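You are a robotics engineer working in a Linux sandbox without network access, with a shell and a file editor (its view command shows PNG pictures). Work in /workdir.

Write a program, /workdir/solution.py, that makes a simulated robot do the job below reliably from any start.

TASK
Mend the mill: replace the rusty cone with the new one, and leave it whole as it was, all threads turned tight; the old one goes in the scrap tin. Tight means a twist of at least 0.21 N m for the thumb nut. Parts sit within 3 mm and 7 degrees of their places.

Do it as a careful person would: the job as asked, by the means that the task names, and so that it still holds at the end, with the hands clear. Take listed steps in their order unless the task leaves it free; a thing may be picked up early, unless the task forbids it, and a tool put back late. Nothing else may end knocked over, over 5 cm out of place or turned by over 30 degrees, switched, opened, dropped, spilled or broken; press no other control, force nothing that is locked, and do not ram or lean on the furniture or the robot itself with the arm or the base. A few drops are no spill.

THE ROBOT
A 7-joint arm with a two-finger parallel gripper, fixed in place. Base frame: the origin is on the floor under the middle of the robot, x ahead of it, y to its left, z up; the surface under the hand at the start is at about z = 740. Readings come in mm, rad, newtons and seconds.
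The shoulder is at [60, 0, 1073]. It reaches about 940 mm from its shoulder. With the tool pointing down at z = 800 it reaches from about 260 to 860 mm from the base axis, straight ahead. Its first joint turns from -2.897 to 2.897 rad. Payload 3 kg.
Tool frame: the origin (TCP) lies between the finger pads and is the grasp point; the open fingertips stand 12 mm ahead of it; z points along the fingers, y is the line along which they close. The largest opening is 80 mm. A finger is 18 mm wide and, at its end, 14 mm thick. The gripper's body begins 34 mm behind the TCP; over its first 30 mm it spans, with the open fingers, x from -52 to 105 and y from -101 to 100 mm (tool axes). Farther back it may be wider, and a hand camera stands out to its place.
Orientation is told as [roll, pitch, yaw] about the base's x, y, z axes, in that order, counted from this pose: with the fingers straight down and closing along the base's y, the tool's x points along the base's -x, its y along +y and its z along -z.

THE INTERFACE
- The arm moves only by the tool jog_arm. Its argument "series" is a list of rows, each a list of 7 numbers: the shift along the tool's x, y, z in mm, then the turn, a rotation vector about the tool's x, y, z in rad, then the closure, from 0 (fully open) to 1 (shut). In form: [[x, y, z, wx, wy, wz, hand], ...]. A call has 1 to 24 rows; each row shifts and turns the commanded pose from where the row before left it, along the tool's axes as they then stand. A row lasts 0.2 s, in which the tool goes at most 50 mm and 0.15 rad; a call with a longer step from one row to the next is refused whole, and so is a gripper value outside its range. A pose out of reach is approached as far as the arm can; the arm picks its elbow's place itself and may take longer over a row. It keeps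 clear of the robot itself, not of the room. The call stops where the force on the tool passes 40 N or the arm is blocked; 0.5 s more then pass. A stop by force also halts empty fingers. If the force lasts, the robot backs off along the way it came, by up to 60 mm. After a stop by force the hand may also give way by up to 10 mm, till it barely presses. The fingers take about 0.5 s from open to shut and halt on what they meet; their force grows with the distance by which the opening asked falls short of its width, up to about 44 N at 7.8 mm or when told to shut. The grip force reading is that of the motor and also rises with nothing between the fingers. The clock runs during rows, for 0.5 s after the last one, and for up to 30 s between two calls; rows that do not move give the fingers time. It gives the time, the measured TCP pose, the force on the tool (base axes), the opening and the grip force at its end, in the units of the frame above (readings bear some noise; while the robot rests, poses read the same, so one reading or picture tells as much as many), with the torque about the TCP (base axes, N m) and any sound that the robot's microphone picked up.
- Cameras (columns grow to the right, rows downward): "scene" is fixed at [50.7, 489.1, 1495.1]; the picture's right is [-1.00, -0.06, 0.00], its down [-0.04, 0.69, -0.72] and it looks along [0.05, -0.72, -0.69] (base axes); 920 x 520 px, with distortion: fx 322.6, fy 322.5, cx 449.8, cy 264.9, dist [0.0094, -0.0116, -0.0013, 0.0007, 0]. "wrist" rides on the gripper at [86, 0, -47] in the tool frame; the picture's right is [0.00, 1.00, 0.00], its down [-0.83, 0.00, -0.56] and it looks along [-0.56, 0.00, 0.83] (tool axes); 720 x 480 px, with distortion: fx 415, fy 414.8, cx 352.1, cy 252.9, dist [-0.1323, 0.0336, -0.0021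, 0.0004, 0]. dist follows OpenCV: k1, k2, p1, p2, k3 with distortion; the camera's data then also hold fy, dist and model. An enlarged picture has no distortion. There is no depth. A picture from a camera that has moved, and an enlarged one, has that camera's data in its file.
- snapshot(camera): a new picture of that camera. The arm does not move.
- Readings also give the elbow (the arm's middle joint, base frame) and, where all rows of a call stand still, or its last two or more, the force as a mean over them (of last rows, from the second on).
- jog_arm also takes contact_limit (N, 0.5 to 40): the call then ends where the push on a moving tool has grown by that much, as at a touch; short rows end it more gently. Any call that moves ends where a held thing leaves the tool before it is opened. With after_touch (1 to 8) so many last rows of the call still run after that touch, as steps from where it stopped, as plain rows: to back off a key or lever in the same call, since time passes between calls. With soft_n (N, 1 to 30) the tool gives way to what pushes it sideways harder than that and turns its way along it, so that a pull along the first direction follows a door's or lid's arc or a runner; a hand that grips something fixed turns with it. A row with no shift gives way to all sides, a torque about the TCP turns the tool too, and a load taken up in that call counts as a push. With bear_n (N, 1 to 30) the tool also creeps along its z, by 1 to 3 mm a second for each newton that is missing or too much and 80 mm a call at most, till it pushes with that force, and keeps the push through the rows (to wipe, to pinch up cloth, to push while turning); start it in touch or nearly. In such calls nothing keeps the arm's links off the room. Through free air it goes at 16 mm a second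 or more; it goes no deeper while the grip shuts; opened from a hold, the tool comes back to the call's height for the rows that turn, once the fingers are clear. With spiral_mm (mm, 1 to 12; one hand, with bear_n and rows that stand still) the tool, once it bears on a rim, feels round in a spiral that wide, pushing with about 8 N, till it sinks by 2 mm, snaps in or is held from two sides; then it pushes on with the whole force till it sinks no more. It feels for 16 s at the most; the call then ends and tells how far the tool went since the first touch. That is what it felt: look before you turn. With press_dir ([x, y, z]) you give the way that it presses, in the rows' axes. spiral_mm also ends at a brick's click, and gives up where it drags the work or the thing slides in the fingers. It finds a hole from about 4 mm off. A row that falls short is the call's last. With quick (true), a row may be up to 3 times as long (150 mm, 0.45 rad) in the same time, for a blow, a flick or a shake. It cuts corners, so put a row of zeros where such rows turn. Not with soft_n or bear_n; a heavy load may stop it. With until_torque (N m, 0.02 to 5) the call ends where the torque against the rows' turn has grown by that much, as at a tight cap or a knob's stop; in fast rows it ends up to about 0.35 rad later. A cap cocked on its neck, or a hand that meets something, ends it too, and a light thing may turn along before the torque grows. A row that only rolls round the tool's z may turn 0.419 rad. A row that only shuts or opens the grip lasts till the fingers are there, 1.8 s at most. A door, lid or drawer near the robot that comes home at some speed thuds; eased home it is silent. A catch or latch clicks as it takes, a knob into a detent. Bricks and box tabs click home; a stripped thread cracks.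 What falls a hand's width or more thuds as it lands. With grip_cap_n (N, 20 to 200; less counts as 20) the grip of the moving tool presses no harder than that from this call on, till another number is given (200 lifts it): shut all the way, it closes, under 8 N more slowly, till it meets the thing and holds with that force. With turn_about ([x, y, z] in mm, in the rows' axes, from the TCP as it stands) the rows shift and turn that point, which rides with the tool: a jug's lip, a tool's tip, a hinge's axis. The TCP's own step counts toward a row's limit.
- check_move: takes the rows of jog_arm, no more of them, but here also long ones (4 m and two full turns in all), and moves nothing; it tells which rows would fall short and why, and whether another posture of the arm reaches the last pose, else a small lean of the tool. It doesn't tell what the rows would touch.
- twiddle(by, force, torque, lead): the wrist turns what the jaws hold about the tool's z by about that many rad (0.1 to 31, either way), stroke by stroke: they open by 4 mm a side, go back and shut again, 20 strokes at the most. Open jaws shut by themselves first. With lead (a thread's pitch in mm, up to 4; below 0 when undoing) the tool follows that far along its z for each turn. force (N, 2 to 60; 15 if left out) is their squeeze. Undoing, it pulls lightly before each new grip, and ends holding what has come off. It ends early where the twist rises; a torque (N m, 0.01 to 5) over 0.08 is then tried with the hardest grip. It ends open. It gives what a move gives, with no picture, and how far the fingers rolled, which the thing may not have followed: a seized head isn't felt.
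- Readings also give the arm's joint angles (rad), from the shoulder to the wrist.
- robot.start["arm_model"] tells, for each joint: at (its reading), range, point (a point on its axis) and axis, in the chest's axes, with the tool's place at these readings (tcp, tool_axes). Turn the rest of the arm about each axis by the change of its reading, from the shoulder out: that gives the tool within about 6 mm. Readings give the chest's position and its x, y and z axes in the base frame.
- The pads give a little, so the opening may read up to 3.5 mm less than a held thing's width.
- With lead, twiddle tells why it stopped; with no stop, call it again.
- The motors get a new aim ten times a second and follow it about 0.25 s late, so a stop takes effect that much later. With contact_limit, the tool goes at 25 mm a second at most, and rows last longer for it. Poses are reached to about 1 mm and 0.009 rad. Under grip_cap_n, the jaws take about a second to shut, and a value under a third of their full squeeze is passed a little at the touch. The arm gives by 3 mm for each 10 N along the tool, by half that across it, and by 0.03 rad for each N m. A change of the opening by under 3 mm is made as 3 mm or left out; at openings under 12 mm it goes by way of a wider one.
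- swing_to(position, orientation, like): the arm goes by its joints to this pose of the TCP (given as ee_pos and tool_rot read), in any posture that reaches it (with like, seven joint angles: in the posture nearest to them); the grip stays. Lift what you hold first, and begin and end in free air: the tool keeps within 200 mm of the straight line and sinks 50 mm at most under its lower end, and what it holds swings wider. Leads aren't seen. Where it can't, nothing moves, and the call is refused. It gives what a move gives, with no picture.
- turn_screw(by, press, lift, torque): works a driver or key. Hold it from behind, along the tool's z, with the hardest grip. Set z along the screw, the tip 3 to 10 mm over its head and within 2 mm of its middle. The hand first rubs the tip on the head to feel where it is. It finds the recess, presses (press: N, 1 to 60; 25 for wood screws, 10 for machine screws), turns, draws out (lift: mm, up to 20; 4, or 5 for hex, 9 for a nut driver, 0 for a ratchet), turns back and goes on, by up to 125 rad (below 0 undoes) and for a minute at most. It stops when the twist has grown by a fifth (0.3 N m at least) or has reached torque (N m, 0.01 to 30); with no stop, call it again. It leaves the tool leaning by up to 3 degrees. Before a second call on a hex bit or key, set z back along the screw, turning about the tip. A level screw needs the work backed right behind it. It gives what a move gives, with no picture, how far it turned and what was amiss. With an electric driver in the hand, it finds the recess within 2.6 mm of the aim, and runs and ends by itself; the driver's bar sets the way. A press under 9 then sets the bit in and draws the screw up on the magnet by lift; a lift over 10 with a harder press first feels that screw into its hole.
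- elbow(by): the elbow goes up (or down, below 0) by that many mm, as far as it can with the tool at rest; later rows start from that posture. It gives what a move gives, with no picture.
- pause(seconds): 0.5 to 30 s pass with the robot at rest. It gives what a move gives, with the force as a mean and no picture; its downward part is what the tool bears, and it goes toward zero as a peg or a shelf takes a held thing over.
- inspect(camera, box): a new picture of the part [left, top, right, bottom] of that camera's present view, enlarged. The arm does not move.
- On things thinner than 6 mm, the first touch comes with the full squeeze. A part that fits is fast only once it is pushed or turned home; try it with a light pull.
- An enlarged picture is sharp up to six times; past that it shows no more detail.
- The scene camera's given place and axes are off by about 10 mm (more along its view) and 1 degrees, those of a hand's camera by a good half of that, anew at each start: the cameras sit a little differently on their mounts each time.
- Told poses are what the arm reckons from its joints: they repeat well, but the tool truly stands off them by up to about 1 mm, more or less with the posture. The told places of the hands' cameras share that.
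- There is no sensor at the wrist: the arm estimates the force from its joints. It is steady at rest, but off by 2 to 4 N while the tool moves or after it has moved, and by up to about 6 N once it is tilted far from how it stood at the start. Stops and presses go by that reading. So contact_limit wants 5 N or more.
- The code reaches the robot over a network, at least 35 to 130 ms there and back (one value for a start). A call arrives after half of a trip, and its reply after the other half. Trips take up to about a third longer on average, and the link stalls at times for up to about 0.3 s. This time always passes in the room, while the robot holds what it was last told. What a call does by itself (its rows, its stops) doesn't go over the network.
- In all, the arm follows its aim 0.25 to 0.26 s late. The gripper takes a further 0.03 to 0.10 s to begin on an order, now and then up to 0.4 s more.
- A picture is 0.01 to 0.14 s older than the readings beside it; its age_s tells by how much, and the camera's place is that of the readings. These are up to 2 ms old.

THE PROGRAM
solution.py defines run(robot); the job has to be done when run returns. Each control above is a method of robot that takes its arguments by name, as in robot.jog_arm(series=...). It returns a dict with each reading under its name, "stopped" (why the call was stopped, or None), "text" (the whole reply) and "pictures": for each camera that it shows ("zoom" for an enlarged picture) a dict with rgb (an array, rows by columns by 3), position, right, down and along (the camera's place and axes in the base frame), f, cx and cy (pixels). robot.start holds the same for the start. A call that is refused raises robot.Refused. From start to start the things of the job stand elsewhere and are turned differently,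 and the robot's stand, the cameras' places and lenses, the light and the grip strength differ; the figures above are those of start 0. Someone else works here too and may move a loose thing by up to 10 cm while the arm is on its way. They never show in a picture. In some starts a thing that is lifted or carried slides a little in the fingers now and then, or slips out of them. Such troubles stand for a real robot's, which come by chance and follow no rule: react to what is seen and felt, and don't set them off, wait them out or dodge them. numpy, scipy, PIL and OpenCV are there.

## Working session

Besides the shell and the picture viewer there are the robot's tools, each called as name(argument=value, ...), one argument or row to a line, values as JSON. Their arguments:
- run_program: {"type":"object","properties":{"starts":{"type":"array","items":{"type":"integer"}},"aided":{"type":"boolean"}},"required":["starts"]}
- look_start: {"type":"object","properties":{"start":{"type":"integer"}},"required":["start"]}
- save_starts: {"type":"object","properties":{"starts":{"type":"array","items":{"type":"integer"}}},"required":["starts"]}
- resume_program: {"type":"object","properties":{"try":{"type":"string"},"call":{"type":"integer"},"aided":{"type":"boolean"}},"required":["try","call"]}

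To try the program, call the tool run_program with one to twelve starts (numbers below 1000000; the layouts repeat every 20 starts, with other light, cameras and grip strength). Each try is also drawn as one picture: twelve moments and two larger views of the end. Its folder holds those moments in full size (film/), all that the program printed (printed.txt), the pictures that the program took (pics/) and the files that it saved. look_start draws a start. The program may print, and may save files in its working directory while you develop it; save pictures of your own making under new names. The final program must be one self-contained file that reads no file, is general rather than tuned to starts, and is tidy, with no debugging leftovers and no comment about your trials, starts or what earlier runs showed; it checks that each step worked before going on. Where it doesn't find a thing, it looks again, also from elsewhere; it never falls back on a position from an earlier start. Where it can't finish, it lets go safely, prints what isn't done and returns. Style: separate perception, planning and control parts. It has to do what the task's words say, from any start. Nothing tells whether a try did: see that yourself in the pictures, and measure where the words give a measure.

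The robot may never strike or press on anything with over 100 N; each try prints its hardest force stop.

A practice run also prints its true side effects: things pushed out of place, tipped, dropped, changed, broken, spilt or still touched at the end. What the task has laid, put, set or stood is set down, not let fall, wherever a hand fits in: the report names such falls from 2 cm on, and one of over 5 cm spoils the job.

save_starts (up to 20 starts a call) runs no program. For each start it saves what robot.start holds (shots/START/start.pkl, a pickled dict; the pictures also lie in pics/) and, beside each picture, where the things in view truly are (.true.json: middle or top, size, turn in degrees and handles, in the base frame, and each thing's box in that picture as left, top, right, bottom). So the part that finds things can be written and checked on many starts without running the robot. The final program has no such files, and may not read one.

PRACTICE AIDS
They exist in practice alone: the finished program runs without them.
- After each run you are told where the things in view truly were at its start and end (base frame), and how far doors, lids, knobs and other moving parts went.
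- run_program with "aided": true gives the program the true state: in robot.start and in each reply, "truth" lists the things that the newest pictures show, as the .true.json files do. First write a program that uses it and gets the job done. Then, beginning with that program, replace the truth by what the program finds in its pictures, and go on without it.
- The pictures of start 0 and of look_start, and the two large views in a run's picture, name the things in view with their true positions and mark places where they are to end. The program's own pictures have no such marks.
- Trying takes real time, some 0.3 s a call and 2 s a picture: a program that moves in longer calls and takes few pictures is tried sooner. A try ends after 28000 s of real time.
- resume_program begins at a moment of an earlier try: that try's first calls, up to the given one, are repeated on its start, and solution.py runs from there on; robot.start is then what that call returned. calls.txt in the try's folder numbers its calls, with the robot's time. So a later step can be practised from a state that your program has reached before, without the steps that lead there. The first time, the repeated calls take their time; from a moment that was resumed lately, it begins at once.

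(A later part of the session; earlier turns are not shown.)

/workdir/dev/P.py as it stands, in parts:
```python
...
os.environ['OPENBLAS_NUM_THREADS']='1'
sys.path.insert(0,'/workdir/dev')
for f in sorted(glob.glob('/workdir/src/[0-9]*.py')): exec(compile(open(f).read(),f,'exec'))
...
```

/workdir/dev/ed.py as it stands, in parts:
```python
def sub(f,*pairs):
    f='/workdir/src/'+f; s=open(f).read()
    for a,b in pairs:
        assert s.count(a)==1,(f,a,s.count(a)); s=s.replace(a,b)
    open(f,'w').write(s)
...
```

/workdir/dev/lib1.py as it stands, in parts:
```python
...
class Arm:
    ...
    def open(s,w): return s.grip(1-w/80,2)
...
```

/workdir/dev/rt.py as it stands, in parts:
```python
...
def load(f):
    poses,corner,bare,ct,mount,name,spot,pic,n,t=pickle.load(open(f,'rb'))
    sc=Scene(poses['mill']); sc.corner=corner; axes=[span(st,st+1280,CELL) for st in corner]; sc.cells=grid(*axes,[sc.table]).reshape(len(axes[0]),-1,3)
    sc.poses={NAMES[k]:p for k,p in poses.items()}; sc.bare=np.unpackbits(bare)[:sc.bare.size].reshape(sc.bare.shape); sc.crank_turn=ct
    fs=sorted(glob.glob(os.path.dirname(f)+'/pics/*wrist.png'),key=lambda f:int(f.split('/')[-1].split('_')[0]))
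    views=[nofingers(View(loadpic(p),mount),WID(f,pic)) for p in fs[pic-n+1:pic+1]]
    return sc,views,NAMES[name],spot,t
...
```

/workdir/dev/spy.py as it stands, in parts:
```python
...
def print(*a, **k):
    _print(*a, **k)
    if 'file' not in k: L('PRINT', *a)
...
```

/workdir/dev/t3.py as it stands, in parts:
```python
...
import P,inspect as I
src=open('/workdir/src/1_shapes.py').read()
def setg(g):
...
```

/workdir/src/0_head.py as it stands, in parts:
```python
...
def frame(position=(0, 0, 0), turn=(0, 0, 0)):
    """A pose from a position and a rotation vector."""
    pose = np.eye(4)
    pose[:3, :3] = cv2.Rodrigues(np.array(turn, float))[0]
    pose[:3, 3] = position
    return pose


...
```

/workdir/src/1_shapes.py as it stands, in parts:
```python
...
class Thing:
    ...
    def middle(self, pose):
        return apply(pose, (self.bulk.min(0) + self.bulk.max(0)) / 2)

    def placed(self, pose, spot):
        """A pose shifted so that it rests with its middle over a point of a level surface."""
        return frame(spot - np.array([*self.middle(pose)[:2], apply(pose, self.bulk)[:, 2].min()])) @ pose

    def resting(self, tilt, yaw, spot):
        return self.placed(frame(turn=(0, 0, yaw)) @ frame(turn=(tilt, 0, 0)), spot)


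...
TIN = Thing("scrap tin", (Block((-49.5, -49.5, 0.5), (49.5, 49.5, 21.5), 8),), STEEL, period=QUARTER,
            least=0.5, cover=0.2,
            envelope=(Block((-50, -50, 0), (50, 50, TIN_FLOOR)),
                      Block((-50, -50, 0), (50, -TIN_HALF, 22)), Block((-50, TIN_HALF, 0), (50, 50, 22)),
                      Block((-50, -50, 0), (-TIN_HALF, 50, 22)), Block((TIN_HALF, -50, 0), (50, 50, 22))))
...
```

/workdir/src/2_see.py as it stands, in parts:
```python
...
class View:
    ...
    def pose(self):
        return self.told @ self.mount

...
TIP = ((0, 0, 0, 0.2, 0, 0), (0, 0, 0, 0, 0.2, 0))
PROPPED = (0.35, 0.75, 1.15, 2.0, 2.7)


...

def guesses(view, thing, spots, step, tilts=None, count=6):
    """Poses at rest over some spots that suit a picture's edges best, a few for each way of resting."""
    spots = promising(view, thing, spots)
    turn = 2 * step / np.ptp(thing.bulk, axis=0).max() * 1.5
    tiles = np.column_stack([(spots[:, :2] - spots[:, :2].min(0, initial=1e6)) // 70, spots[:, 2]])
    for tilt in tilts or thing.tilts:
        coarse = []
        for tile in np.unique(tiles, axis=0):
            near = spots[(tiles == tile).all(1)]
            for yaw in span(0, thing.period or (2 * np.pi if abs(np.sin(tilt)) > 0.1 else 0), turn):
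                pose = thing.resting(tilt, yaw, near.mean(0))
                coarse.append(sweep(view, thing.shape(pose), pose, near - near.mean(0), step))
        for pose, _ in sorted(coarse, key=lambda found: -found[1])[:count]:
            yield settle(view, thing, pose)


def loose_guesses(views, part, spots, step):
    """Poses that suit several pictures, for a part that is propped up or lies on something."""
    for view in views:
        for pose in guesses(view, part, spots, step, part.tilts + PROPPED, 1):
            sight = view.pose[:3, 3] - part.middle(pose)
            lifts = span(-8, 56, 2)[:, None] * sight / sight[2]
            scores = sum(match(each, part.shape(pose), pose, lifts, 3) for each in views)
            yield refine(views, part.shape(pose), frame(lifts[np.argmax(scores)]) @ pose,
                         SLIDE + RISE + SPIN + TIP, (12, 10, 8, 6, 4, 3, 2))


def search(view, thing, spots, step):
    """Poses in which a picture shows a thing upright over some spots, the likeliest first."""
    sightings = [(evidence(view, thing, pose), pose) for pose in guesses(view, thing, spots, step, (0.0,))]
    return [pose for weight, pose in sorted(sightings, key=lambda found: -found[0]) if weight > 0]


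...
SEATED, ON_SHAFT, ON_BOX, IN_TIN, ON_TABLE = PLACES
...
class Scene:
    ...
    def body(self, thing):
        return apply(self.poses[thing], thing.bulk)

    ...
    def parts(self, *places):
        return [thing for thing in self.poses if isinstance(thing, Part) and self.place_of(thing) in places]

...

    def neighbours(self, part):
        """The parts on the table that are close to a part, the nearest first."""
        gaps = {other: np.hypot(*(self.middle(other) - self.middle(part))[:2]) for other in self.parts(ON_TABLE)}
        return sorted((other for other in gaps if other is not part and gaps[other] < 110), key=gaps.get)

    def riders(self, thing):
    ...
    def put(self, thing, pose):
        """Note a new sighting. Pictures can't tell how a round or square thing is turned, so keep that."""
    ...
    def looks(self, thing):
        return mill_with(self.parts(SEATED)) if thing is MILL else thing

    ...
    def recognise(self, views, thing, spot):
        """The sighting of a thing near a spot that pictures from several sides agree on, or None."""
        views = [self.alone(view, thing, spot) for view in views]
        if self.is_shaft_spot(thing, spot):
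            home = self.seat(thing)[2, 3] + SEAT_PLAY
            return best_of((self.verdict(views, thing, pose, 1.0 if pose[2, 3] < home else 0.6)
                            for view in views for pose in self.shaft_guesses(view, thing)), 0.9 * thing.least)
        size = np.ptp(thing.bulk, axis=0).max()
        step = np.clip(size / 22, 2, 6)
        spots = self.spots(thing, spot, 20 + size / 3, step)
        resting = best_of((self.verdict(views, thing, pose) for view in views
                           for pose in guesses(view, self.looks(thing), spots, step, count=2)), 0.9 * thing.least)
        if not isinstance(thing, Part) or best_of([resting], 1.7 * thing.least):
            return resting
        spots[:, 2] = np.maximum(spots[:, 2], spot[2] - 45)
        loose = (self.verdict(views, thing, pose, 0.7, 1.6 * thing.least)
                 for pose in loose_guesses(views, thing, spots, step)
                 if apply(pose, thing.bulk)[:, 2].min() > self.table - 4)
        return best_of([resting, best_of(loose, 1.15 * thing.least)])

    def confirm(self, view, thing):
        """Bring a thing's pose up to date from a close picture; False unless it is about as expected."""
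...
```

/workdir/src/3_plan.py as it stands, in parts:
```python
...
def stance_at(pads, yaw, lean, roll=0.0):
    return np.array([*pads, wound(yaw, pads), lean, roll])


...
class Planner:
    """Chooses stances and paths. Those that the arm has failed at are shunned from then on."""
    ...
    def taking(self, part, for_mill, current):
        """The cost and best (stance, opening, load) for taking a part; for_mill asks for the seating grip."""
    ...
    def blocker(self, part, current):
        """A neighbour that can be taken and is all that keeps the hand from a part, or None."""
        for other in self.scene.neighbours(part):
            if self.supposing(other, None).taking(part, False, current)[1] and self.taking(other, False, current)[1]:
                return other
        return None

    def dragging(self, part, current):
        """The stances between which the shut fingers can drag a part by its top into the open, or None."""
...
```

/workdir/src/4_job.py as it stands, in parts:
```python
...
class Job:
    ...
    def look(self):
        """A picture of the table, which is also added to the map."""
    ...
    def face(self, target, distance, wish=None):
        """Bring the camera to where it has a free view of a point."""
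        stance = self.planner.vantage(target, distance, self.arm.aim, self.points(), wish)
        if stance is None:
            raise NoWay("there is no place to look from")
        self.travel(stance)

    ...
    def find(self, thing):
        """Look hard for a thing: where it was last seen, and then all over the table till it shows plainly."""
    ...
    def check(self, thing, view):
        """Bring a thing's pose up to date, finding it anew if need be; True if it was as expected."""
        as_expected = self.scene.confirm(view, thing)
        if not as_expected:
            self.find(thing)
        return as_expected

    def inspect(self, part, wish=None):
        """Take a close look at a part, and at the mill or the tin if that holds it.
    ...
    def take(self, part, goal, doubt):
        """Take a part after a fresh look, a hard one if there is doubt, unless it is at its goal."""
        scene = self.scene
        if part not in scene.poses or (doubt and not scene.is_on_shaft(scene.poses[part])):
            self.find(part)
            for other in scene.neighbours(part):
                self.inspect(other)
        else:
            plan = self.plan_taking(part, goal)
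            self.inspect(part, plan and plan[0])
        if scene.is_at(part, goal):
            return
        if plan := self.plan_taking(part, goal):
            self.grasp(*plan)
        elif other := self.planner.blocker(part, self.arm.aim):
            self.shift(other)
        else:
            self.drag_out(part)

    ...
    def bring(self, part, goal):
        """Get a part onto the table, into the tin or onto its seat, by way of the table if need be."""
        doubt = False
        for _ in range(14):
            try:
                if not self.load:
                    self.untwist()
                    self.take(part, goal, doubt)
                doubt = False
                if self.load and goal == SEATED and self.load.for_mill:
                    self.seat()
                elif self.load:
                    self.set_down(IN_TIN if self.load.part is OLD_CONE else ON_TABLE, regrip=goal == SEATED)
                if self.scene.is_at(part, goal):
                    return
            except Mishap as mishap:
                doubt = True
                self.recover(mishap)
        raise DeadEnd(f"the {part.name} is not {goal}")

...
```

View /workdir/v/b.png

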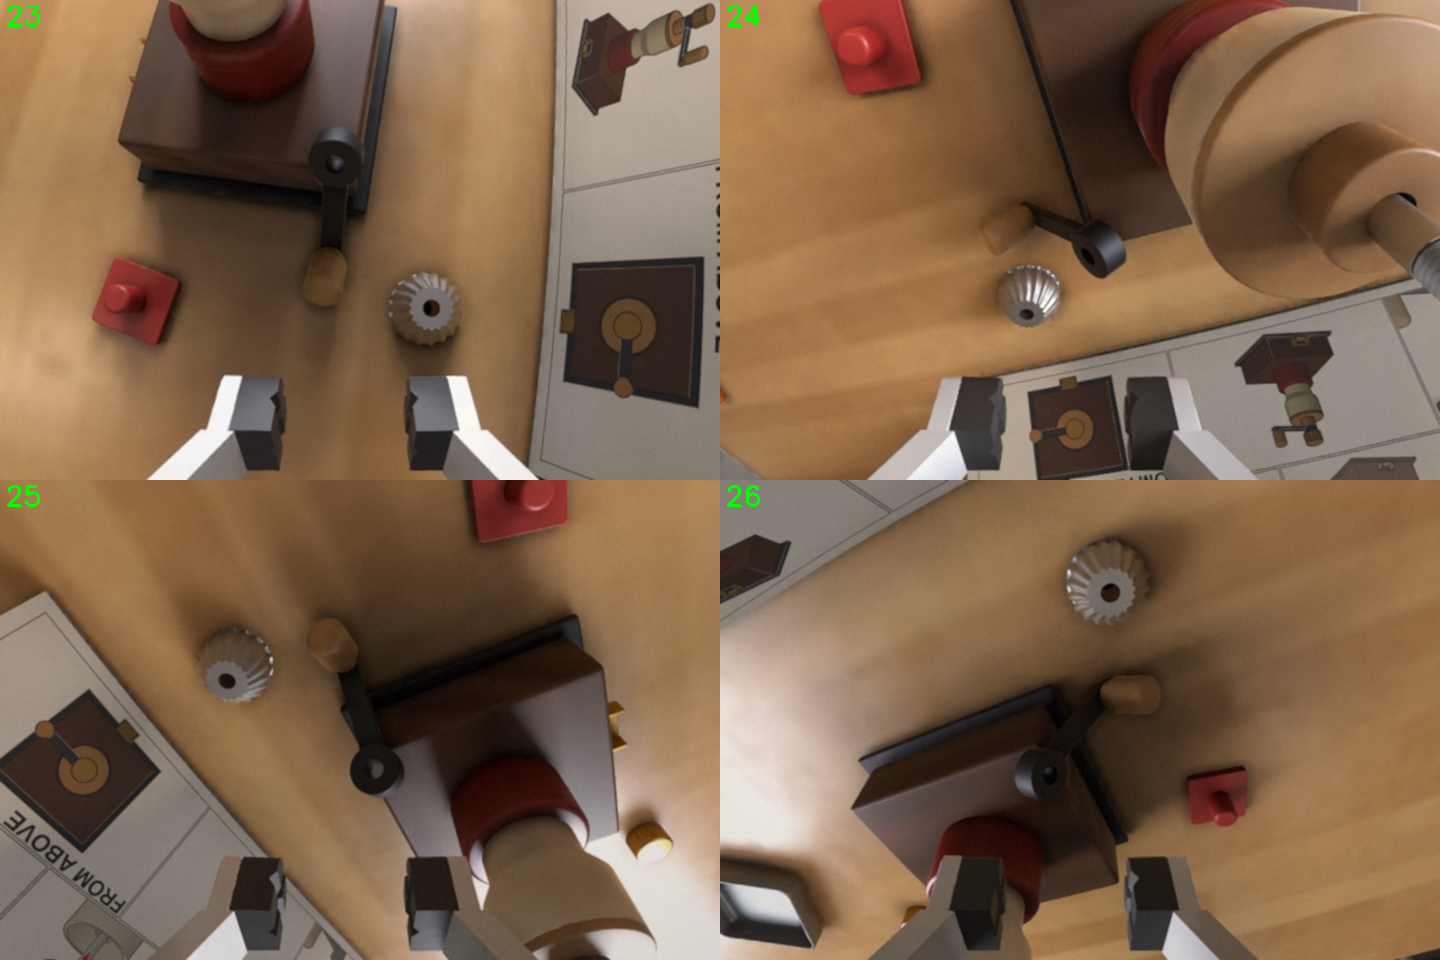

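View /workdir/v/a.png

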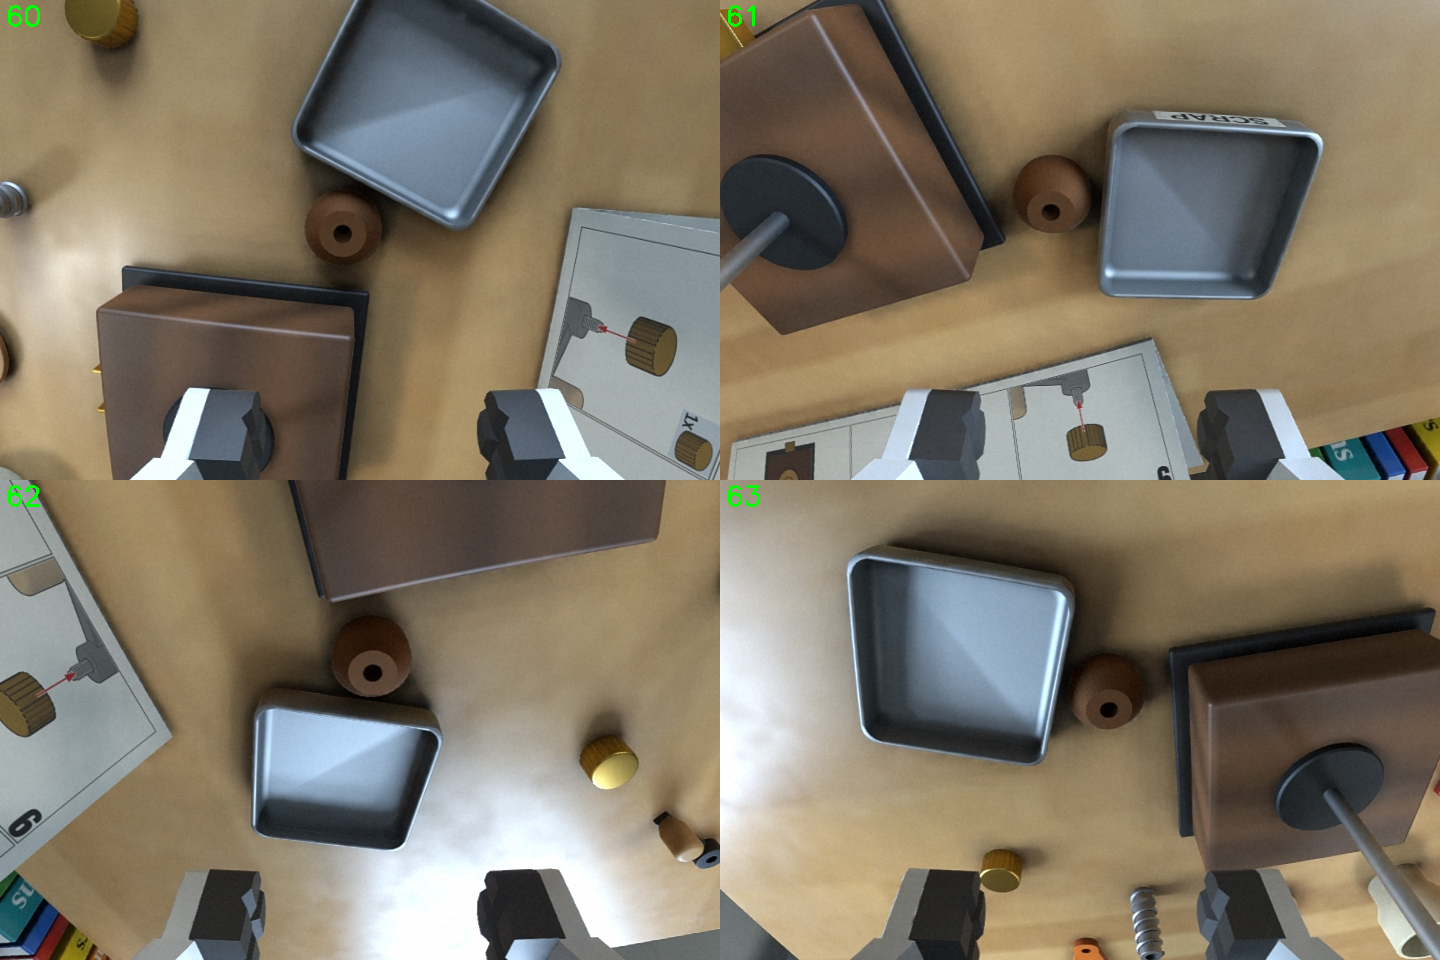

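```bash
cd /workdir; cat > /tmp/e4.py <<'E'
import sys; sys.path.insert(0,'/workdir/dev')
from ed import *
sub('1_shapes.py',('''    def resting(self, tilt, yaw, spot):
        return self.placed(frame(turn=(0, 0, yaw)) @ frame(turn=(tilt, 0, 0)), spot)
''','''    def resting(self, tilt, yaw, spot, pitch=0.0):
        return self.placed(frame(turn=(0, 0, yaw)) @ frame(turn=(tilt, pitch, 0)), spot)
'''))
sub('2_see.py',
('''PROPPED = (0.35, 0.75, 1.15, 2.0, 2.7)
''','''PROPPED = (0.35, 0.75, 1.15, 2.0, 2.7)      # tilts at which to look for a part that leans on something
PITCHED = (0.45, 0.9, -0.45, -0.9, -2.8)    # the same about y, for a part that isn't round
'''),
('def guesses(view, thing, spots, step, tilts=None, count=6):','def guesses(view, thing, spots, step, tilts, count, pitches=()):'),
('''    for tilt in tilts or thing.tilts:
''','''    for tilt, pitch in (*((tilt, 0.0) for tilt in tilts), *((0.0, pitch) for pitch in pitches)):
'''),
('pose = thing.resting(tilt, yaw, near.mean(0))','pose = thing.resting(tilt, yaw, near.mean(0), pitch)'),
('part.tilts + PROPPED, 1):','part.tilts + PROPPED, 1, PITCHED if part.period else ()):'),
('guesses(view, thing, spots, step, (0.0,))]','guesses(view, thing, spots, step, (0.0,), 6)]'),
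('''                           for pose in guesses(view, self.looks(thing), spots, step, count=2)), 0.9 * thing.least)''',
'''                           for pose in guesses(view, self.looks(thing), spots, step, thing.tilts, 2)),
                          0.9 * thing.least)'''),
('''    def neighbours(self, part):
        """The parts on the table that are close to a part, the nearest first."""
        gaps = {other: np.hypot(*(self.middle(other) - self.middle(part))[:2]) for other in self.parts(ON_TABLE)}
        return sorted((other for other in gaps if other is not part and gaps[other] < 110), key=gaps.get)
''','''    def neighbours(self, part, others):
        """Those of some things that are close to a part, the nearest first."""
        gaps = {other: np.hypot(*(self.body(other) - self.middle(part))[:, :2].T).min() for other in others}
        return sorted((other for other in gaps if other is not part and gaps[other] < 85), key=gaps.get)
'''))
sub('3_plan.py',('self.scene.neighbours(part):','self.scene.neighbours(part, self.scene.parts(ON_TABLE)):'))
sub('4_job.py',('''            for other in scene.neighbours(part):
                self.inspect(other)
''','''            for knocked in scene.neighbours(part, (TIN, *scene.parts(ON_TABLE))):
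                self.face(scene.middle(knocked), 230)
                self.check(knocked, self.look())
'''))
E
python3 /tmp/e4.py; cd dev; cat > t4.py <<'E'
from rt import *
sc,views,th,spot,t=load('/workdir/runs/045_start10/rec63.pkl'); r=sc.recognise(views,th,spot); sc.put(th,r.pose); pl=Planner(sc); cur=stance_at((660,200,1000),1.5,0)
print(sc.neighbours(th,(TIN,*sc.parts(ON_TABLE)))[0].name, pl.taking(th,False,cur)[0])
print(sc.confirm(views[0],TIN),sc.poses[TIN][:3,3]); r=sc.recognise(views,TIN,sc.middle(TIN)); print(r.pose[:3,3],r.share); sc.put(TIN,r.pose)
c,o=pl.taking(th,False,cur); print(c,o and (o[0][:3],np.degrees(o[0][3:]),o[1])); print(pl.dragging(th,cur))
E
python3 t4.py; timeout 500 python3 rt.py 045_start17/rec26.pkl 045_start17/rec31.pkl 045_start17/rec45.pkl 045_start17/rec16.pkl
```

```text
scrap tin inf
True [741.46 295.23 739.49]
[743.23 299.83 739.49] 0.8806641190533309
1.5709788107546254 (array([710.78, 229.5 , 753.49]), array([75.,  8.,  0.]), 58)
None
ok   045_17/16 crank sup [42 45 45 37] err [-0.8  0.4 -0.2] tilt 53/53 axis -89 yaw -90.0 z1 w134 66s
ok   045_17/26 crank sup [42 47 45 33] err [-0.6  0.3 -0.2] tilt 53/53 axis -89 yaw -90.0 z1 w136 87s
ok   045_17/45 crank none 53 3s
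```

```bash
cd /workdir; python3 - <<'E'
import sys; sys.path.insert(0,'/workdir/dev')
from ed import *
sub('4_job.py',('''                self.face(scene.middle(knocked), 230)
                self.check(knocked, self.look())
''','''                self.find(knocked)
'''))
E
grep -n -B7 -A1 'no way there' runs/045_start14/log.txt | cut -c1-260 | head -70; grep -B6 -A1 'no way there' runs/045_start12/log.txt | cut -c1-260
```

```text
522-1061.5 #537      . jog_arm 2 {'grip_cap_n': 200.0} [652.3, 266.5, 892.8] [0.002, -0.004, 3.041] F [0.5, 0.0, 2.5] w 47.8 g 0.0    q3 0.4 elb 1301
523-1063.2 #539      . jog_arm 5  [630.4, 268.2, 781.8] [0.0, -0.175, -3.14] F [0.3, -0.5, 2.4] w 47.8 g 0.2    q3 0.4 elb 1240
524-1065.0 #540      . jog_arm 6 {'contact_limit': 9.0} [630.2, 268.8, 760.9] [0.0, -0.175, -3.142] F [-0.5, -1.4, 2.5] w 47.8 g 0.1    q3 0.4 elb 1229
525-1066.3 #541      . jog_arm 4 {'contact_limit': 9.0} [630.2, 269.0, 755.2] [0.0, -0.175, -3.142] F [0.1, -1.3, 2.0] w 47.8 g 0.0    q3 0.4 elb 1226
526-1068.3 #542      . jog_arm 2 {'grip_cap_n': 30.0} [630.0, 268.2, 755.2] [0.0, -0.175, -3.142] F [-0.3, -1.2, 1.4] w 29.2 g 25.1    q3 0.4 elb 1226
527-1070.2 #543      . jog_arm 6 {'contact_limit': 14.0} [629.2, 268.4, 779.8] [0.0, -0.175, -3.142] F [0.3, -0.3, 1.6] w 29.2 g 24.5    q3 0.4 elb 1241
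528-1070.2 #543 == set_down on the table
529:1070.2 #543 PRINT Mishap: the arm has no way there.
530-1070.2 #543 == free_hand
531-1073.6 #544      . pause 0 {'seconds': 1.5} [629.2, 268.3, 779.8] [0.0, -0.175, -3.142] F [0.3, -0.2, 1.6] w 29.2 g 25.0    q3 0.4 elb 1241
532-1075.4 #545      . jog_arm 6 {'contact_limit': 14.0} [629.3, 268.3, 804.7] [0.0, -0.175, -3.142] F [-0.6, -0.4, 1.3] w 29.2 g 24.0    q3 0.4 elb 1255
533-1075.4 #545 == set_down on the table
534:1075.4 #545 PRINT Mishap: the arm has no way there.
535-1075.4 #545 == free_hand
536-1079.2 #546      . pause 0 {'seconds': 1.5} [629.3, 268.3, 804.7] [0.0, -0.175, -3.142] F [-0.5, -0.4, 1.3] w 29.2 g 24.8    q3 0.4 elb 1254
537-1081.1 #547      . jog_arm 6 {'contact_limit': 14.0} [629.6, 268.4, 829.7] [0.0, -0.175, -3.142] F [0.1, -0.8, 0.3] w 29.2 g 24.7    q3 0.4 elb 1267
538-1081.1 #547 == set_down on the table
539:1081.1 #547 PRINT Mishap: the arm has no way there.
540-1081.1 #547 == free_hand
541-1084.7 #548      . pause 0 {'seconds': 1.5} [629.6, 268.4, 829.6] [0.0, -0.175, -3.142] F [0.1, -0.9, 0.3] w 29.2 g 24.9    q3 0.4 elb 1267
542-1086.5 #549      . jog_arm 6 {'contact_limit': 14.0} [629.1, 268.0, 854.3] [0.0, -0.175, -3.142] F [-0.5, 0.0, 1.4] w 29.2 g 25.3    q3 0.4 elb 1279
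543-1086.5 #549 == set_down on the table
544:1086.5 #549 PRINT Mishap: the arm has no way there.
545-1086.5 #549 == free_hand
 451.6 #128      . jog_arm 6  [545.6, 196.5, 791.1] [0.0, -0.348, -2.882] F [2.4, 0.4, -1.4] w 77.5 g 0.1    q3 0.6 elb 1275
 453.4 #129      . jog_arm 6 {'contact_limit': 9.0} [546.1, 196.4, 767.3] [0.0, -0.348, -2.882] F [1.1, -0.2, -0.7] w 77.5 g 0.1    q3 0.6 elb 1261
 454.9 #130      . jog_arm 4 {'contact_limit': 9.0} [545.7, 196.5, 758.9] [0.0, -0.347, -2.873] F [1.0, 0.0, 0.6] w 77.5 g 0.0    q3 0.6 elb 1256
 456.5 #131      . jog_arm 2 {'grip_cap_n': 30.0} [545.7, 196.4, 758.9] [0.0, -0.347, -2.873] F [1.0, 0.0, 0.5] w 56.6 g 27.9    q3 0.6 elb 1256
 458.4 #132      . jog_arm 6 {'contact_limit': 14.0} [545.4, 196.4, 784.1] [0.0, -0.347, -2.873] F [1.3, -0.7, -2.9] w 56.6 g 28.5    q3 0.6 elb 1271
 458.4 #132 == set_down on the table
 458.4 #132 PRINT Mishap: the arm has no way there.
 458.4 #132 == free_hand
```

```bash
cd /workdir; sed -i 's/        for _ in range(14):/        for _ in range(20):/' src/4_job.py; dev/mk.sh; awk 'length>120{print FILENAME": "FNR": "length}' solution.py; python3 - <<'E'
import ast,re,collections
s=open('/workdir/solution.py').read(); t=ast.parse(s)
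defs=set()
for n in ast.walk(t):
    if isinstance(n,(ast.FunctionDef,ast.ClassDef)): defs.add(n.name)
    elif isinstance(n,ast.Name) and isinstance(n.ctx,ast.Store): defs.add(n.id)
    elif isinstance(n,ast.Attribute) and isinstance(n.ctx,ast.Store): defs.add(n.attr)
    elif isinstance(n,ast.alias): defs.add(n.asname or n.name)
    elif isinstance(n,ast.arg): defs.add(n.arg)
used=collections.Counter(n.id for n in ast.walk(t) if isinstance(n,ast.Name) and isinstance(n.ctx,ast.Load))+collections.Counter(n.attr for n in ast.walk(t) if isinstance(n,ast.Attribute) and isinstance(n.ctx,ast.Load))
print('unused',sorted(d for d in defs if not used[d]))
for f in ast.walk(t):
    if isinstance(f,ast.FunctionDef):
        st={n.id for n in ast.walk(f) if isinstance(n,ast.Name) and isinstance(n.ctx,ast.Store)}|{a.arg for a in f.args.args}
        ld={n.id for n in ast.walk(f) if isinstance(n,ast.Name) and isinstance(n.ctx,ast.Load)}
        u=st-ld-{'_','self'}
        if u: print(f.name,u)
print(len(s.splitlines()), re.findall(r'(?i)\b(?:truth|debug|trial|open\(|pickle|start \d+|todo)\b',s))
E
grep -n 'print(' solution.py; rm -rf dev/src_046; cp -r src dev/src_046
```

```text
unused ['_', '__init__', 'run']
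edges {'eye'}
2047 []
1947:        print(f"Mishap: {mishap}.")
2042:        print("The mill is mended and the rusty cone is in the scrap tin.")
2047:        print(f"Stopped: {trouble}. Not done: {'; '.join(job.undone())}.")
```

run_program(
  starts=[113,114,115,116,117,118,119,120,125,130],
)

```text
start 113: the program ran to its end; ended at 1127 s after 466 calls; force stops 0; side effects: none; picture: runs/046_start113/film.png
truly, at the start (base frame, mm): cone middle [713.0, -62.0, 752.0], turned 127.0 degrees; mill housing middle [660.0, 75.0, 814.0], turned -90.0 degrees; seed hopper middle [660.0, 75.0, 852.0], turned -90.0 degrees; hopper lid middle [660.0, 75.0, 886.0], turned -90.0 degrees; mill crank middle [660.0, 44.0, 915.0], turned -90.0 degrees; thumb nut middle [660.0, 75.0, 919.0], turned -90.0 degrees; scrap tin top [714.0, 337.0, 744.0], turned -117.0 degrees; swivel cover middle [425.0, 235.0, 752.0], turned -92.0 degrees
truly, at the end (base frame, mm): mill housing middle [661.0, 74.0, 814.0], turned -90.0 degrees; seed hopper middle [661.0, 74.0, 852.0], turned -91.0 degrees; hopper lid middle [661.0, 75.0, 886.0], turned -92.0 degrees; mill crank middle [660.0, 44.0, 915.0], turned -92.0 degrees; thumb nut middle [660.0, 75.0, 919.0], turned -169.0 degrees; rusty cone middle [714.0, 337.0, 756.0], turned -91.0 degrees; scrap tin top [714.0, 336.0, 744.0], turned -117.0 degrees; poppy mill middle [655.0, 75.0, 832.0], turned -91.0 degrees; red slider middle [605.0, -65.0, 753.0], turned -100.0 degrees; mill leaflet middle [946.0, -19.0, 873.0], turned -91.0 degrees; scrap tin middle [714.0, 336.0, 751.0], turned -117.0 degrees; swivel cover middle [425.0, 235.0, 752.0], turned -92.0 degrees
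The mill is mended and the rusty cone is in the scrap tin.

start 114: the program ran to its end; ended at 1261 s after 520 calls; force stops 0; side effects: none; picture: runs/046_start114/film.png
truly, at the start (base frame, mm): cone middle [780.0, -23.0, 752.0], turned 140.0 degrees; mill housing middle [660.0, 75.0, 814.0], turned -90.0 degrees; seed hopper middle [660.0, 75.0, 852.0], turned -90.0 degrees; hopper lid middle [660.0, 75.0, 886.0], turned -90.0 degrees; mill crank middle [660.0, 44.0, 915.0], turned -90.0 degrees; thumb nut middle [660.0, 75.0, 919.0], turned -90.0 degrees; scrap tin top [726.0, 257.0, 744.0], turned -114.0 degrees; swivel cover middle [425.0, 235.0, 752.0], turned -92.0 degrees
truly, at the end (base frame, mm): mill housing middle [660.0, 74.0, 814.0], turned -88.0 degrees; feed worm middle [788.0, -39.0, 750.0], turned -177.0 degrees; seed hopper middle [660.0, 74.0, 852.0], turned -88.0 degrees; hopper lid middle [660.0, 75.0, 886.0], turned -89.0 degrees; mill crank middle [660.0, 45.0, 915.0], turned -90.0 degrees; thumb nut middle [660.0, 75.0, 919.0], turned 111.0 degrees; rusty cone middle [727.0, 257.0, 756.0], turned -134.0 degrees; scrap tin top [726.0, 257.0, 744.0], turned -114.0 degrees; poppy mill middle [655.0, 75.0, 832.0], turned -89.0 degrees; red slider middle [605.0, -65.0, 753.0], turned -100.0 degrees; mill leaflet middle [939.0, -61.0, 873.0], turned -92.0 degrees; scrap tin middle [726.0, 257.0, 751.0], turned -114.0 degrees; swivel cover middle [425.0, 235.0, 752.0], turned -92.0 degrees
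Mishap: the arm was stopped in row 5: the held thing left the tool; the commanded pose is now the measured one.
The mill is mended and the rusty cone is in the scrap tin.

start 115: the program ran to its end; ended at 1428 s after 628 calls; force stops 0; side effects: none; picture: runs/046_start115/film.png
truly, at the start (base frame, mm): cone middle [773.0, -89.0, 752.0], turned -91.0 degrees; mill housing middle [710.0, 75.0, 814.0], turned -90.0 degrees; seed hopper middle [710.0, 75.0, 852.0], turned -90.0 degrees; hopper lid middle [710.0, 75.0, 886.0], turned -90.0 degrees; mill crank middle [710.0, 44.0, 915.0], turned -90.0 degrees; thumb nut middle [710.0, 75.0, 919.0], turned -90.0 degrees; scrap tin top [790.0, 342.0, 744.0], turned -62.0 degrees; swivel cover middle [475.0, 235.0, 752.0], turned -92.0 degrees
truly, at the end (base frame, mm): mill housing middle [712.0, 74.0, 814.0], turned -86.0 degrees; seed hopper middle [712.0, 74.0, 852.0], turned -91.0 degrees; hopper lid middle [712.0, 74.0, 886.0], turned -91.0 degrees; mill crank middle [711.0, 44.0, 915.0], turned -92.0 degrees; thumb nut middle [711.0, 75.0, 919.0], turned -125.0 degrees; rusty cone middle [792.0, 342.0, 756.0], turned -122.0 degrees; scrap tin top [790.0, 342.0, 744.0], turned -62.0 degrees; poppy mill middle [706.0, 75.0, 832.0], turned -91.0 degrees; mill leaflet middle [943.0, 19.0, 873.0], turned -94.0 degrees; red slider middle [655.0, -65.0, 753.0], turned -100.0 degrees; scrap tin middle [790.0, 342.0, 751.0], turned -62.0 degrees; swivel cover middle [475.0, 235.0, 752.0], turned -92.0 degrees
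Mishap: the arm was stopped in row 5: the held thing left the tool; the commanded pose is now the measured one.
Mishap: the arm was stopped in row 4: the held thing left the tool; the commanded pose is now the measured one.
Mishap: the arm has no way there.
Mishap: the arm was stopped in row 7: the held thing left the tool; the commanded pose is now the measured one.
The mill is mended and the rusty cone is in the scrap tin.

start 116: the program ran to its end; ended at 1360 s after 545 calls; force stops 0; side effects: none; picture: runs/046_start116/film.png
truly, at the start (base frame, mm): cone middle [741.0, 174.0, 752.0], turned 7.0 degrees; mill housing middle [660.0, 325.0, 814.0], turned -90.0 degrees; seed hopper middle [660.0, 325.0, 852.0], turned -90.0 degrees; hopper lid middle [660.0, 325.0, 886.0], turned -90.0 degrees; mill crank middle [660.0, 294.0, 915.0], turned -90.0 degrees; thumb nut middle [660.0, 325.0, 919.0], turned -90.0 degrees; scrap tin top [642.0, 535.0, 744.0], turned -121.0 degrees; swivel cover middle [425.0, 485.0, 752.0], turned -92.0 degrees
truly, at the end (base frame, mm): mill housing middle [661.0, 325.0, 814.0], turned -89.0 degrees; seed hopper middle [661.0, 325.0, 852.0], turned -90.0 degrees; hopper lid middle [661.0, 325.0, 886.0], turned -1.0 degrees; mill crank middle [659.0, 295.0, 915.0], turned -92.0 degrees; thumb nut middle [660.0, 325.0, 919.0], turned 26.0 degrees; rusty cone middle [644.0, 534.0, 756.0], turned -89.0 degrees; scrap tin top [642.0, 535.0, 744.0], turned -121.0 degrees; poppy mill middle [655.0, 325.0, 832.0], turned -89.0 degrees; mill leaflet middle [913.0, 270.0, 873.0], turned -93.0 degrees; red slider middle [605.0, 185.0, 753.0], turned -100.0 degrees; scrap tin middle [642.0, 535.0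, 751.0], turned -121.0 degrees; swivel cover middle [425.0, 485.0, 752.0], turned -92.0 degrees
Mishap: the arm was stopped in row 6: the held thing left the tool; the commanded pose is now the measured one.
Mishap: the fingers missed the lid.
The mill is mended and the rusty cone is in the scrap tin.

start 117: the program ran to its end; ended at 1150 s after 466 calls; force stops 1, the hardest at 40 N; side effects: none; picture: runs/046_start117/film.png
truly, at the start (base frame, mm): cone middle [770.0, 57.0, 752.0], turned 43.0 degrees; mill housing middle [660.0, 175.0, 814.0], turned -90.0 degrees; seed hopper middle [660.0, 175.0, 852.0], turned -90.0 degrees; hopper lid middle [660.0, 175.0, 886.0], turned -90.0 degrees; mill crank middle [660.0, 144.0, 915.0], turned -90.0 degrees; thumb nut middle [660.0, 175.0, 919.0], turned -90.0 degrees; scrap tin top [632.0, 452.0, 744.0], turned -120.0 degrees
truly, at the end (base frame, mm): mill housing middle [661.0, 176.0, 814.0], turned -90.0 degrees; seed hopper middle [661.0, 175.0, 852.0], turned -90.0 degrees; hopper lid middle [661.0, 176.0, 886.0], turned -92.0 degrees; mill crank middle [660.0, 145.0, 915.0], turned -91.0 degrees; thumb nut middle [661.0, 176.0, 919.0], turned 6.0 degrees; rusty cone middle [633.0, 452.0, 756.0], turned -105.0 degrees; scrap tin top [632.0, 452.0, 744.0], turned -120.0 degrees; poppy mill middle [656.0, 176.0, 832.0], turned -90.0 degrees; mill leaflet middle [933.0, 187.0, 873.0], turned -89.0 degrees; red slider middle [605.0, 35.0, 753.0], turned -100.0 degrees; scrap tin middle [632.0, 452.0, 751.0], turned -120.0 degrees; swivel cover middle [425.0, 335.0, 752.0], turned -92.0 degrees
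The mill is mended and the rusty cone is in the scrap tin.

start 118: the program ran to its end; ended at 1243 s after 506 calls; force stops 0; side effects: none; picture: runs/046_start118/film.png
truly, at the start (base frame, mm): cone middle [676.0, 59.0, 752.0], turned -137.0 degrees; mill housing middle [660.0, 175.0, 814.0], turned -90.0 degrees; seed hopper middle [660.0, 175.0, 852.0], turned -90.0 degrees; hopper lid middle [660.0, 175.0, 886.0], turned -90.0 degrees; mill crank middle [660.0, 144.0, 915.0], turned -90.0 degrees; thumb nut middle [660.0, 175.0, 919.0], turned -90.0 degrees; scrap tin top [630.0, 442.0, 744.0], turned -95.0 degrees
truly, at the end (base frame, mm): mill housing middle [661.0, 176.0, 814.0], turned -89.0 degrees; seed hopper middle [661.0, 175.0, 852.0], turned -92.0 degrees; hopper lid middle [660.0, 175.0, 886.0], turned -93.0 degrees; mill crank middle [660.0, 145.0, 915.0], turned -91.0 degrees; thumb nut middle [660.0, 175.0, 919.0], turned -34.0 degrees; rusty cone middle [632.0, 443.0, 756.0], turned -105.0 degrees; scrap tin top [630.0, 442.0, 744.0], turned -95.0 degrees; poppy mill middle [655.0, 175.0, 832.0], turned -90.0 degrees; mill leaflet middle [875.0, 57.0, 873.0], turned -91.0 degrees; red slider middle [605.0, 35.0, 753.0], turned -100.0 degrees; scrap tin middle [630.0, 442.0, 751.0], turned -95.0 degrees; swivel cover middle [425.0, 335.0, 752.0], turned -92.0 degrees
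The mill is mended and the rusty cone is in the scrap tin.

start 119: the program ran to its end; ended at 1241 s after 499 calls; force stops 0; side effects: none; picture: runs/046_start119/film.png
truly, at the start (base frame, mm): cone middle [669.0, -94.0, 752.0], turned 179.0 degrees; mill housing middle [660.0, 75.0, 814.0], turned -90.0 degrees; seed hopper middle [660.0, 75.0, 852.0], turned -90.0 degrees; hopper lid middle [660.0, 75.0, 886.0], turned -90.0 degrees; mill crank middle [660.0, 44.0, 915.0], turned -90.0 degrees; thumb nut middle [660.0, 75.0, 919.0], turned -90.0 degrees; scrap tin top [838.0, 270.0, 744.0], turned -83.0 degrees; swivel cover middle [425.0, 235.0, 752.0], turned -92.0 degrees
truly, at the end (base frame, mm): mill housing middle [659.0, 74.0, 814.0], turned 0.0 degrees; seed hopper middle [659.0, 75.0, 852.0], turned -90.0 degrees; hopper lid middle [659.0, 76.0, 886.0], turned -92.0 degrees; mill crank middle [659.0, 45.0, 915.0], turned -92.0 degrees; thumb nut middle [660.0, 75.0, 919.0], turned 38.0 degrees; rusty cone middle [839.0, 273.0, 756.0], turned -46.0 degrees; scrap tin top [838.0, 270.0, 744.0], turned -83.0 degrees; poppy mill middle [655.0, 75.0, 832.0], turned -90.0 degrees; mill leaflet middle [887.0, -34.0, 873.0], turned -96.0 degrees; red slider middle [605.0, -65.0, 753.0], turned -100.0 degrees; scrap tin middle [838.0, 270.0, 751.0], turned -83.0 degrees; swivel cover middle [425.0, 235.0, 752.0], turned -92.0 degrees
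Mishap: the fingers missed the housing.
The mill is mended and the rusty cone is in the scrap tin.

start 120: the program ran to its end; ended at 1986 s after 812 calls; force stops 0; side effects: none; picture: runs/046_start120/film.png
truly, at the start (base frame, mm): cone middle [734.0, 110.0, 752.0], turned 167.0 degrees; mill housing middle [660.0, 225.0, 814.0], turned -90.0 degrees; seed hopper middle [660.0, 225.0, 852.0], turned -90.0 degrees; hopper lid middle [660.0, 225.0, 886.0], turned -90.0 degrees; mill crank middle [660.0, 194.0, 915.0], turned -90.0 degrees; thumb nut middle [660.0, 225.0, 919.0], turned -90.0 degrees; scrap tin top [727.0, 442.0, 744.0], turned -88.0 degrees; swivel cover middle [425.0, 385.0, 752.0], turned -92.0 degrees; poppy mill middle [655.0, 225.0, 832.0], turned -90.0 degrees; red slider middle [605.0, 85.0, 753.0], turned -100.0 degrees
truly, at the end (base frame, mm): mill housing middle [660.0, 225.0, 814.0], turned -90.0 degrees; seed hopper middle [660.0, 224.0, 852.0], turned -90.0 degrees; hopper lid middle [660.0, 225.0, 886.0], turned -62.0 degrees; mill crank middle [660.0, 194.0, 915.0], turned -91.0 degrees; thumb nut middle [660.0, 225.0, 919.0], turned 80.0 degrees; rusty cone middle [728.0, 443.0, 756.0], turned -106.0 degrees; scrap tin top [727.0, 442.0, 744.0], turned -88.0 degrees; poppy mill middle [655.0, 225.0, 832.0], turned -90.0 degrees; red slider middle [605.0, 85.0, 753.0], turned -100.0 degrees; mill leaflet middle [916.0, 90.0, 873.0], turned -97.0 degrees; scrap tin middle [727.0, 442.0, 751.0], turned -88.0 degrees; swivel cover middle [425.0, 385.0, 752.0], turned -92.0 degrees
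Mishap: the arm was stopped in row 18: the held thing left the tool; the commanded pose is now the measured one.
Mishap: the arm was stopped in row 8: the held thing left the tool; the commanded pose is now the measured one.
Mishap: the arm was stopped in row 5: the held thing left the tool; the commanded pose is now the measured one.
Mishap: the fingers missed the crank.
Mishap: the arm was stopped in row 5: the held thing left the tool; the commanded pose is now the measured one.
Mishap: the arm was stopped in row 3: the held thing left the tool; the commanded pose is now the measured one.
Mishap: the arm has no way there.
Mishap: the arm has no way there.
Mishap: the arm was stopped in row 7: the held thing left the tool; the commanded pose is now the measured one.
The mill is mended and the rusty cone is in the scrap tin.

start 125: the program ran to its end; ended at 1280 s after 515 calls; force stops 0; side effects: none; picture: runs/046_start125/film.png
truly, at the start (base frame, mm): cone middle [710.0, 81.0, 752.0], turned -7.0 degrees; mill housing middle [660.0, 225.0, 814.0], turned -90.0 degrees; seed hopper middle [660.0, 225.0, 852.0], turned -90.0 degrees; hopper lid middle [660.0, 225.0, 886.0], turned -90.0 degrees; mill crank middle [660.0, 194.0, 915.0], turned -90.0 degrees; thumb nut middle [660.0, 225.0, 919.0], turned -90.0 degrees; scrap tin top [854.0, 392.0, 744.0], turned -94.0 degrees; red slider middle [605.0, 85.0, 753.0], turned -100.0 degrees
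truly, at the end (base frame, mm): mill housing middle [660.0, 224.0, 814.0], turned -89.0 degrees; seed hopper middle [660.0, 225.0, 852.0], turned -92.0 degrees; hopper lid middle [660.0, 226.0, 886.0], turned -90.0 degrees; mill crank middle [660.0, 195.0, 915.0], turned -91.0 degrees; thumb nut middle [660.0, 225.0, 919.0], turned -6.0 degrees; rusty cone middle [835.0, 377.0, 756.0], turned 133.0 degrees; scrap tin top [853.0, 385.0, 744.0], turned -94.0 degrees; poppy mill middle [655.0, 225.0, 832.0], turned -89.0 degrees; red slider middle [605.0, 85.0, 753.0], turned -100.0 degrees; mill leaflet middle [876.0, 34.0, 873.0], turned -89.0 degrees; scrap tin middle [853.0, 385.0, 751.0], turned -94.0 degrees; swivel cover middle [425.0, 385.0, 752.0], turned -92.0 degrees
Mishap: the arm was stopped in row 8: the held thing left the tool; the commanded pose is now the measured one.
The mill is mended and the rusty cone is in the scrap tin.

start 130: the program ran to its end; ended at 1296 s after 514 calls; force stops 0; side effects: none; picture: runs/046_start130/film.png
truly, at the start (base frame, mm): cone middle [669.0, -168.0, 752.0], turned 67.0 degrees; mill housing middle [660.0, 125.0, 814.0], turned -90.0 degrees; seed hopper middle [660.0, 125.0, 852.0], turned -90.0 degrees; hopper lid middle [660.0, 125.0, 886.0], turned -90.0 degrees; mill crank middle [660.0, 94.0, 915.0], turned -90.0 degrees; thumb nut middle [660.0, 125.0, 919.0], turned -90.0 degrees; scrap tin top [739.0, 283.0, 744.0], turned -104.0 degrees; swivel cover middle [425.0, 285.0, 752.0], turned -92.0 degrees; poppy mill middle [655.0, 125.0, 832.0], turned -90.0 degrees
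truly, at the end (base frame, mm): mill housing middle [660.0, 125.0, 814.0], turned -90.0 degrees; seed hopper middle [660.0, 125.0, 852.0], turned -69.0 degrees; hopper lid middle [659.0, 125.0, 886.0], turned -91.0 degrees; mill crank middle [658.0, 94.0, 915.0], turned -92.0 degrees; thumb nut middle [659.0, 125.0, 919.0], turned 7.0 degrees; rusty cone middle [739.0, 284.0, 756.0], turned -31.0 degrees; scrap tin top [739.0, 283.0, 744.0], turned -104.0 degrees; poppy mill middle [654.0, 125.0, 832.0], turned -90.0 degrees; red slider middle [605.0, -15.0, 753.0], turned -100.0 degrees; mill leaflet middle [940.0, 49.0, 873.0], turned -87.0 degrees; scrap tin middle [739.0, 283.0, 751.0], turned -104.0 degrees; swivel cover middle [425.0, 285.0, 752.0], turned -92.0 degrees
Mishap: the arm was stopped in row 8: the held thing left the tool; the commanded pose is now the measured one.
Mishap: the arm was stopped in row 12: the held thing left the tool; the commanded pose is now the measured one.
Mishap: the arm was stopped in row 6: the held thing left the tool; the commanded pose is now the measured one.
The mill is mended and the rusty cone is in the scrap tin.
```

```bash
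cd /workdir; cmp <(python3 - <<'P'
import glob
print('\n\n\n'.join(open(f).read().strip('\n') for f in sorted(glob.glob('dev/src_046/[0-9]*.py'))))
P
) solution.py && echo same; ls runs/046_start114 runs/046_start114/pics | head -20; head -5 runs/046_start114/calls.txt; grep -n -i 'left the tool' runs/046_start114/calls.txt | cut -c1-300; grep -n -i -E 'force|stopped' runs/046_start117/calls.txt | cut -c1-250 | head -20
```

```text
same
runs/046_start114:
calls.txt
film
film.png
pics
printed.txt
solution.py

runs/046_start114/pics:
000_scene.json
000_scene.png
000_wrist.json
000_wrist.png
003_wrist.json
003_wrist.png
007_wrist.json
007_wrist.png
011_wrist.json
011_wrist.png
014_wrist.json
1 1.0 s jog_arm
2 2.8 s jog_arm
3 2.9 s snapshot
4 13.2 s check_move
5 15.0 s jog_arm
```

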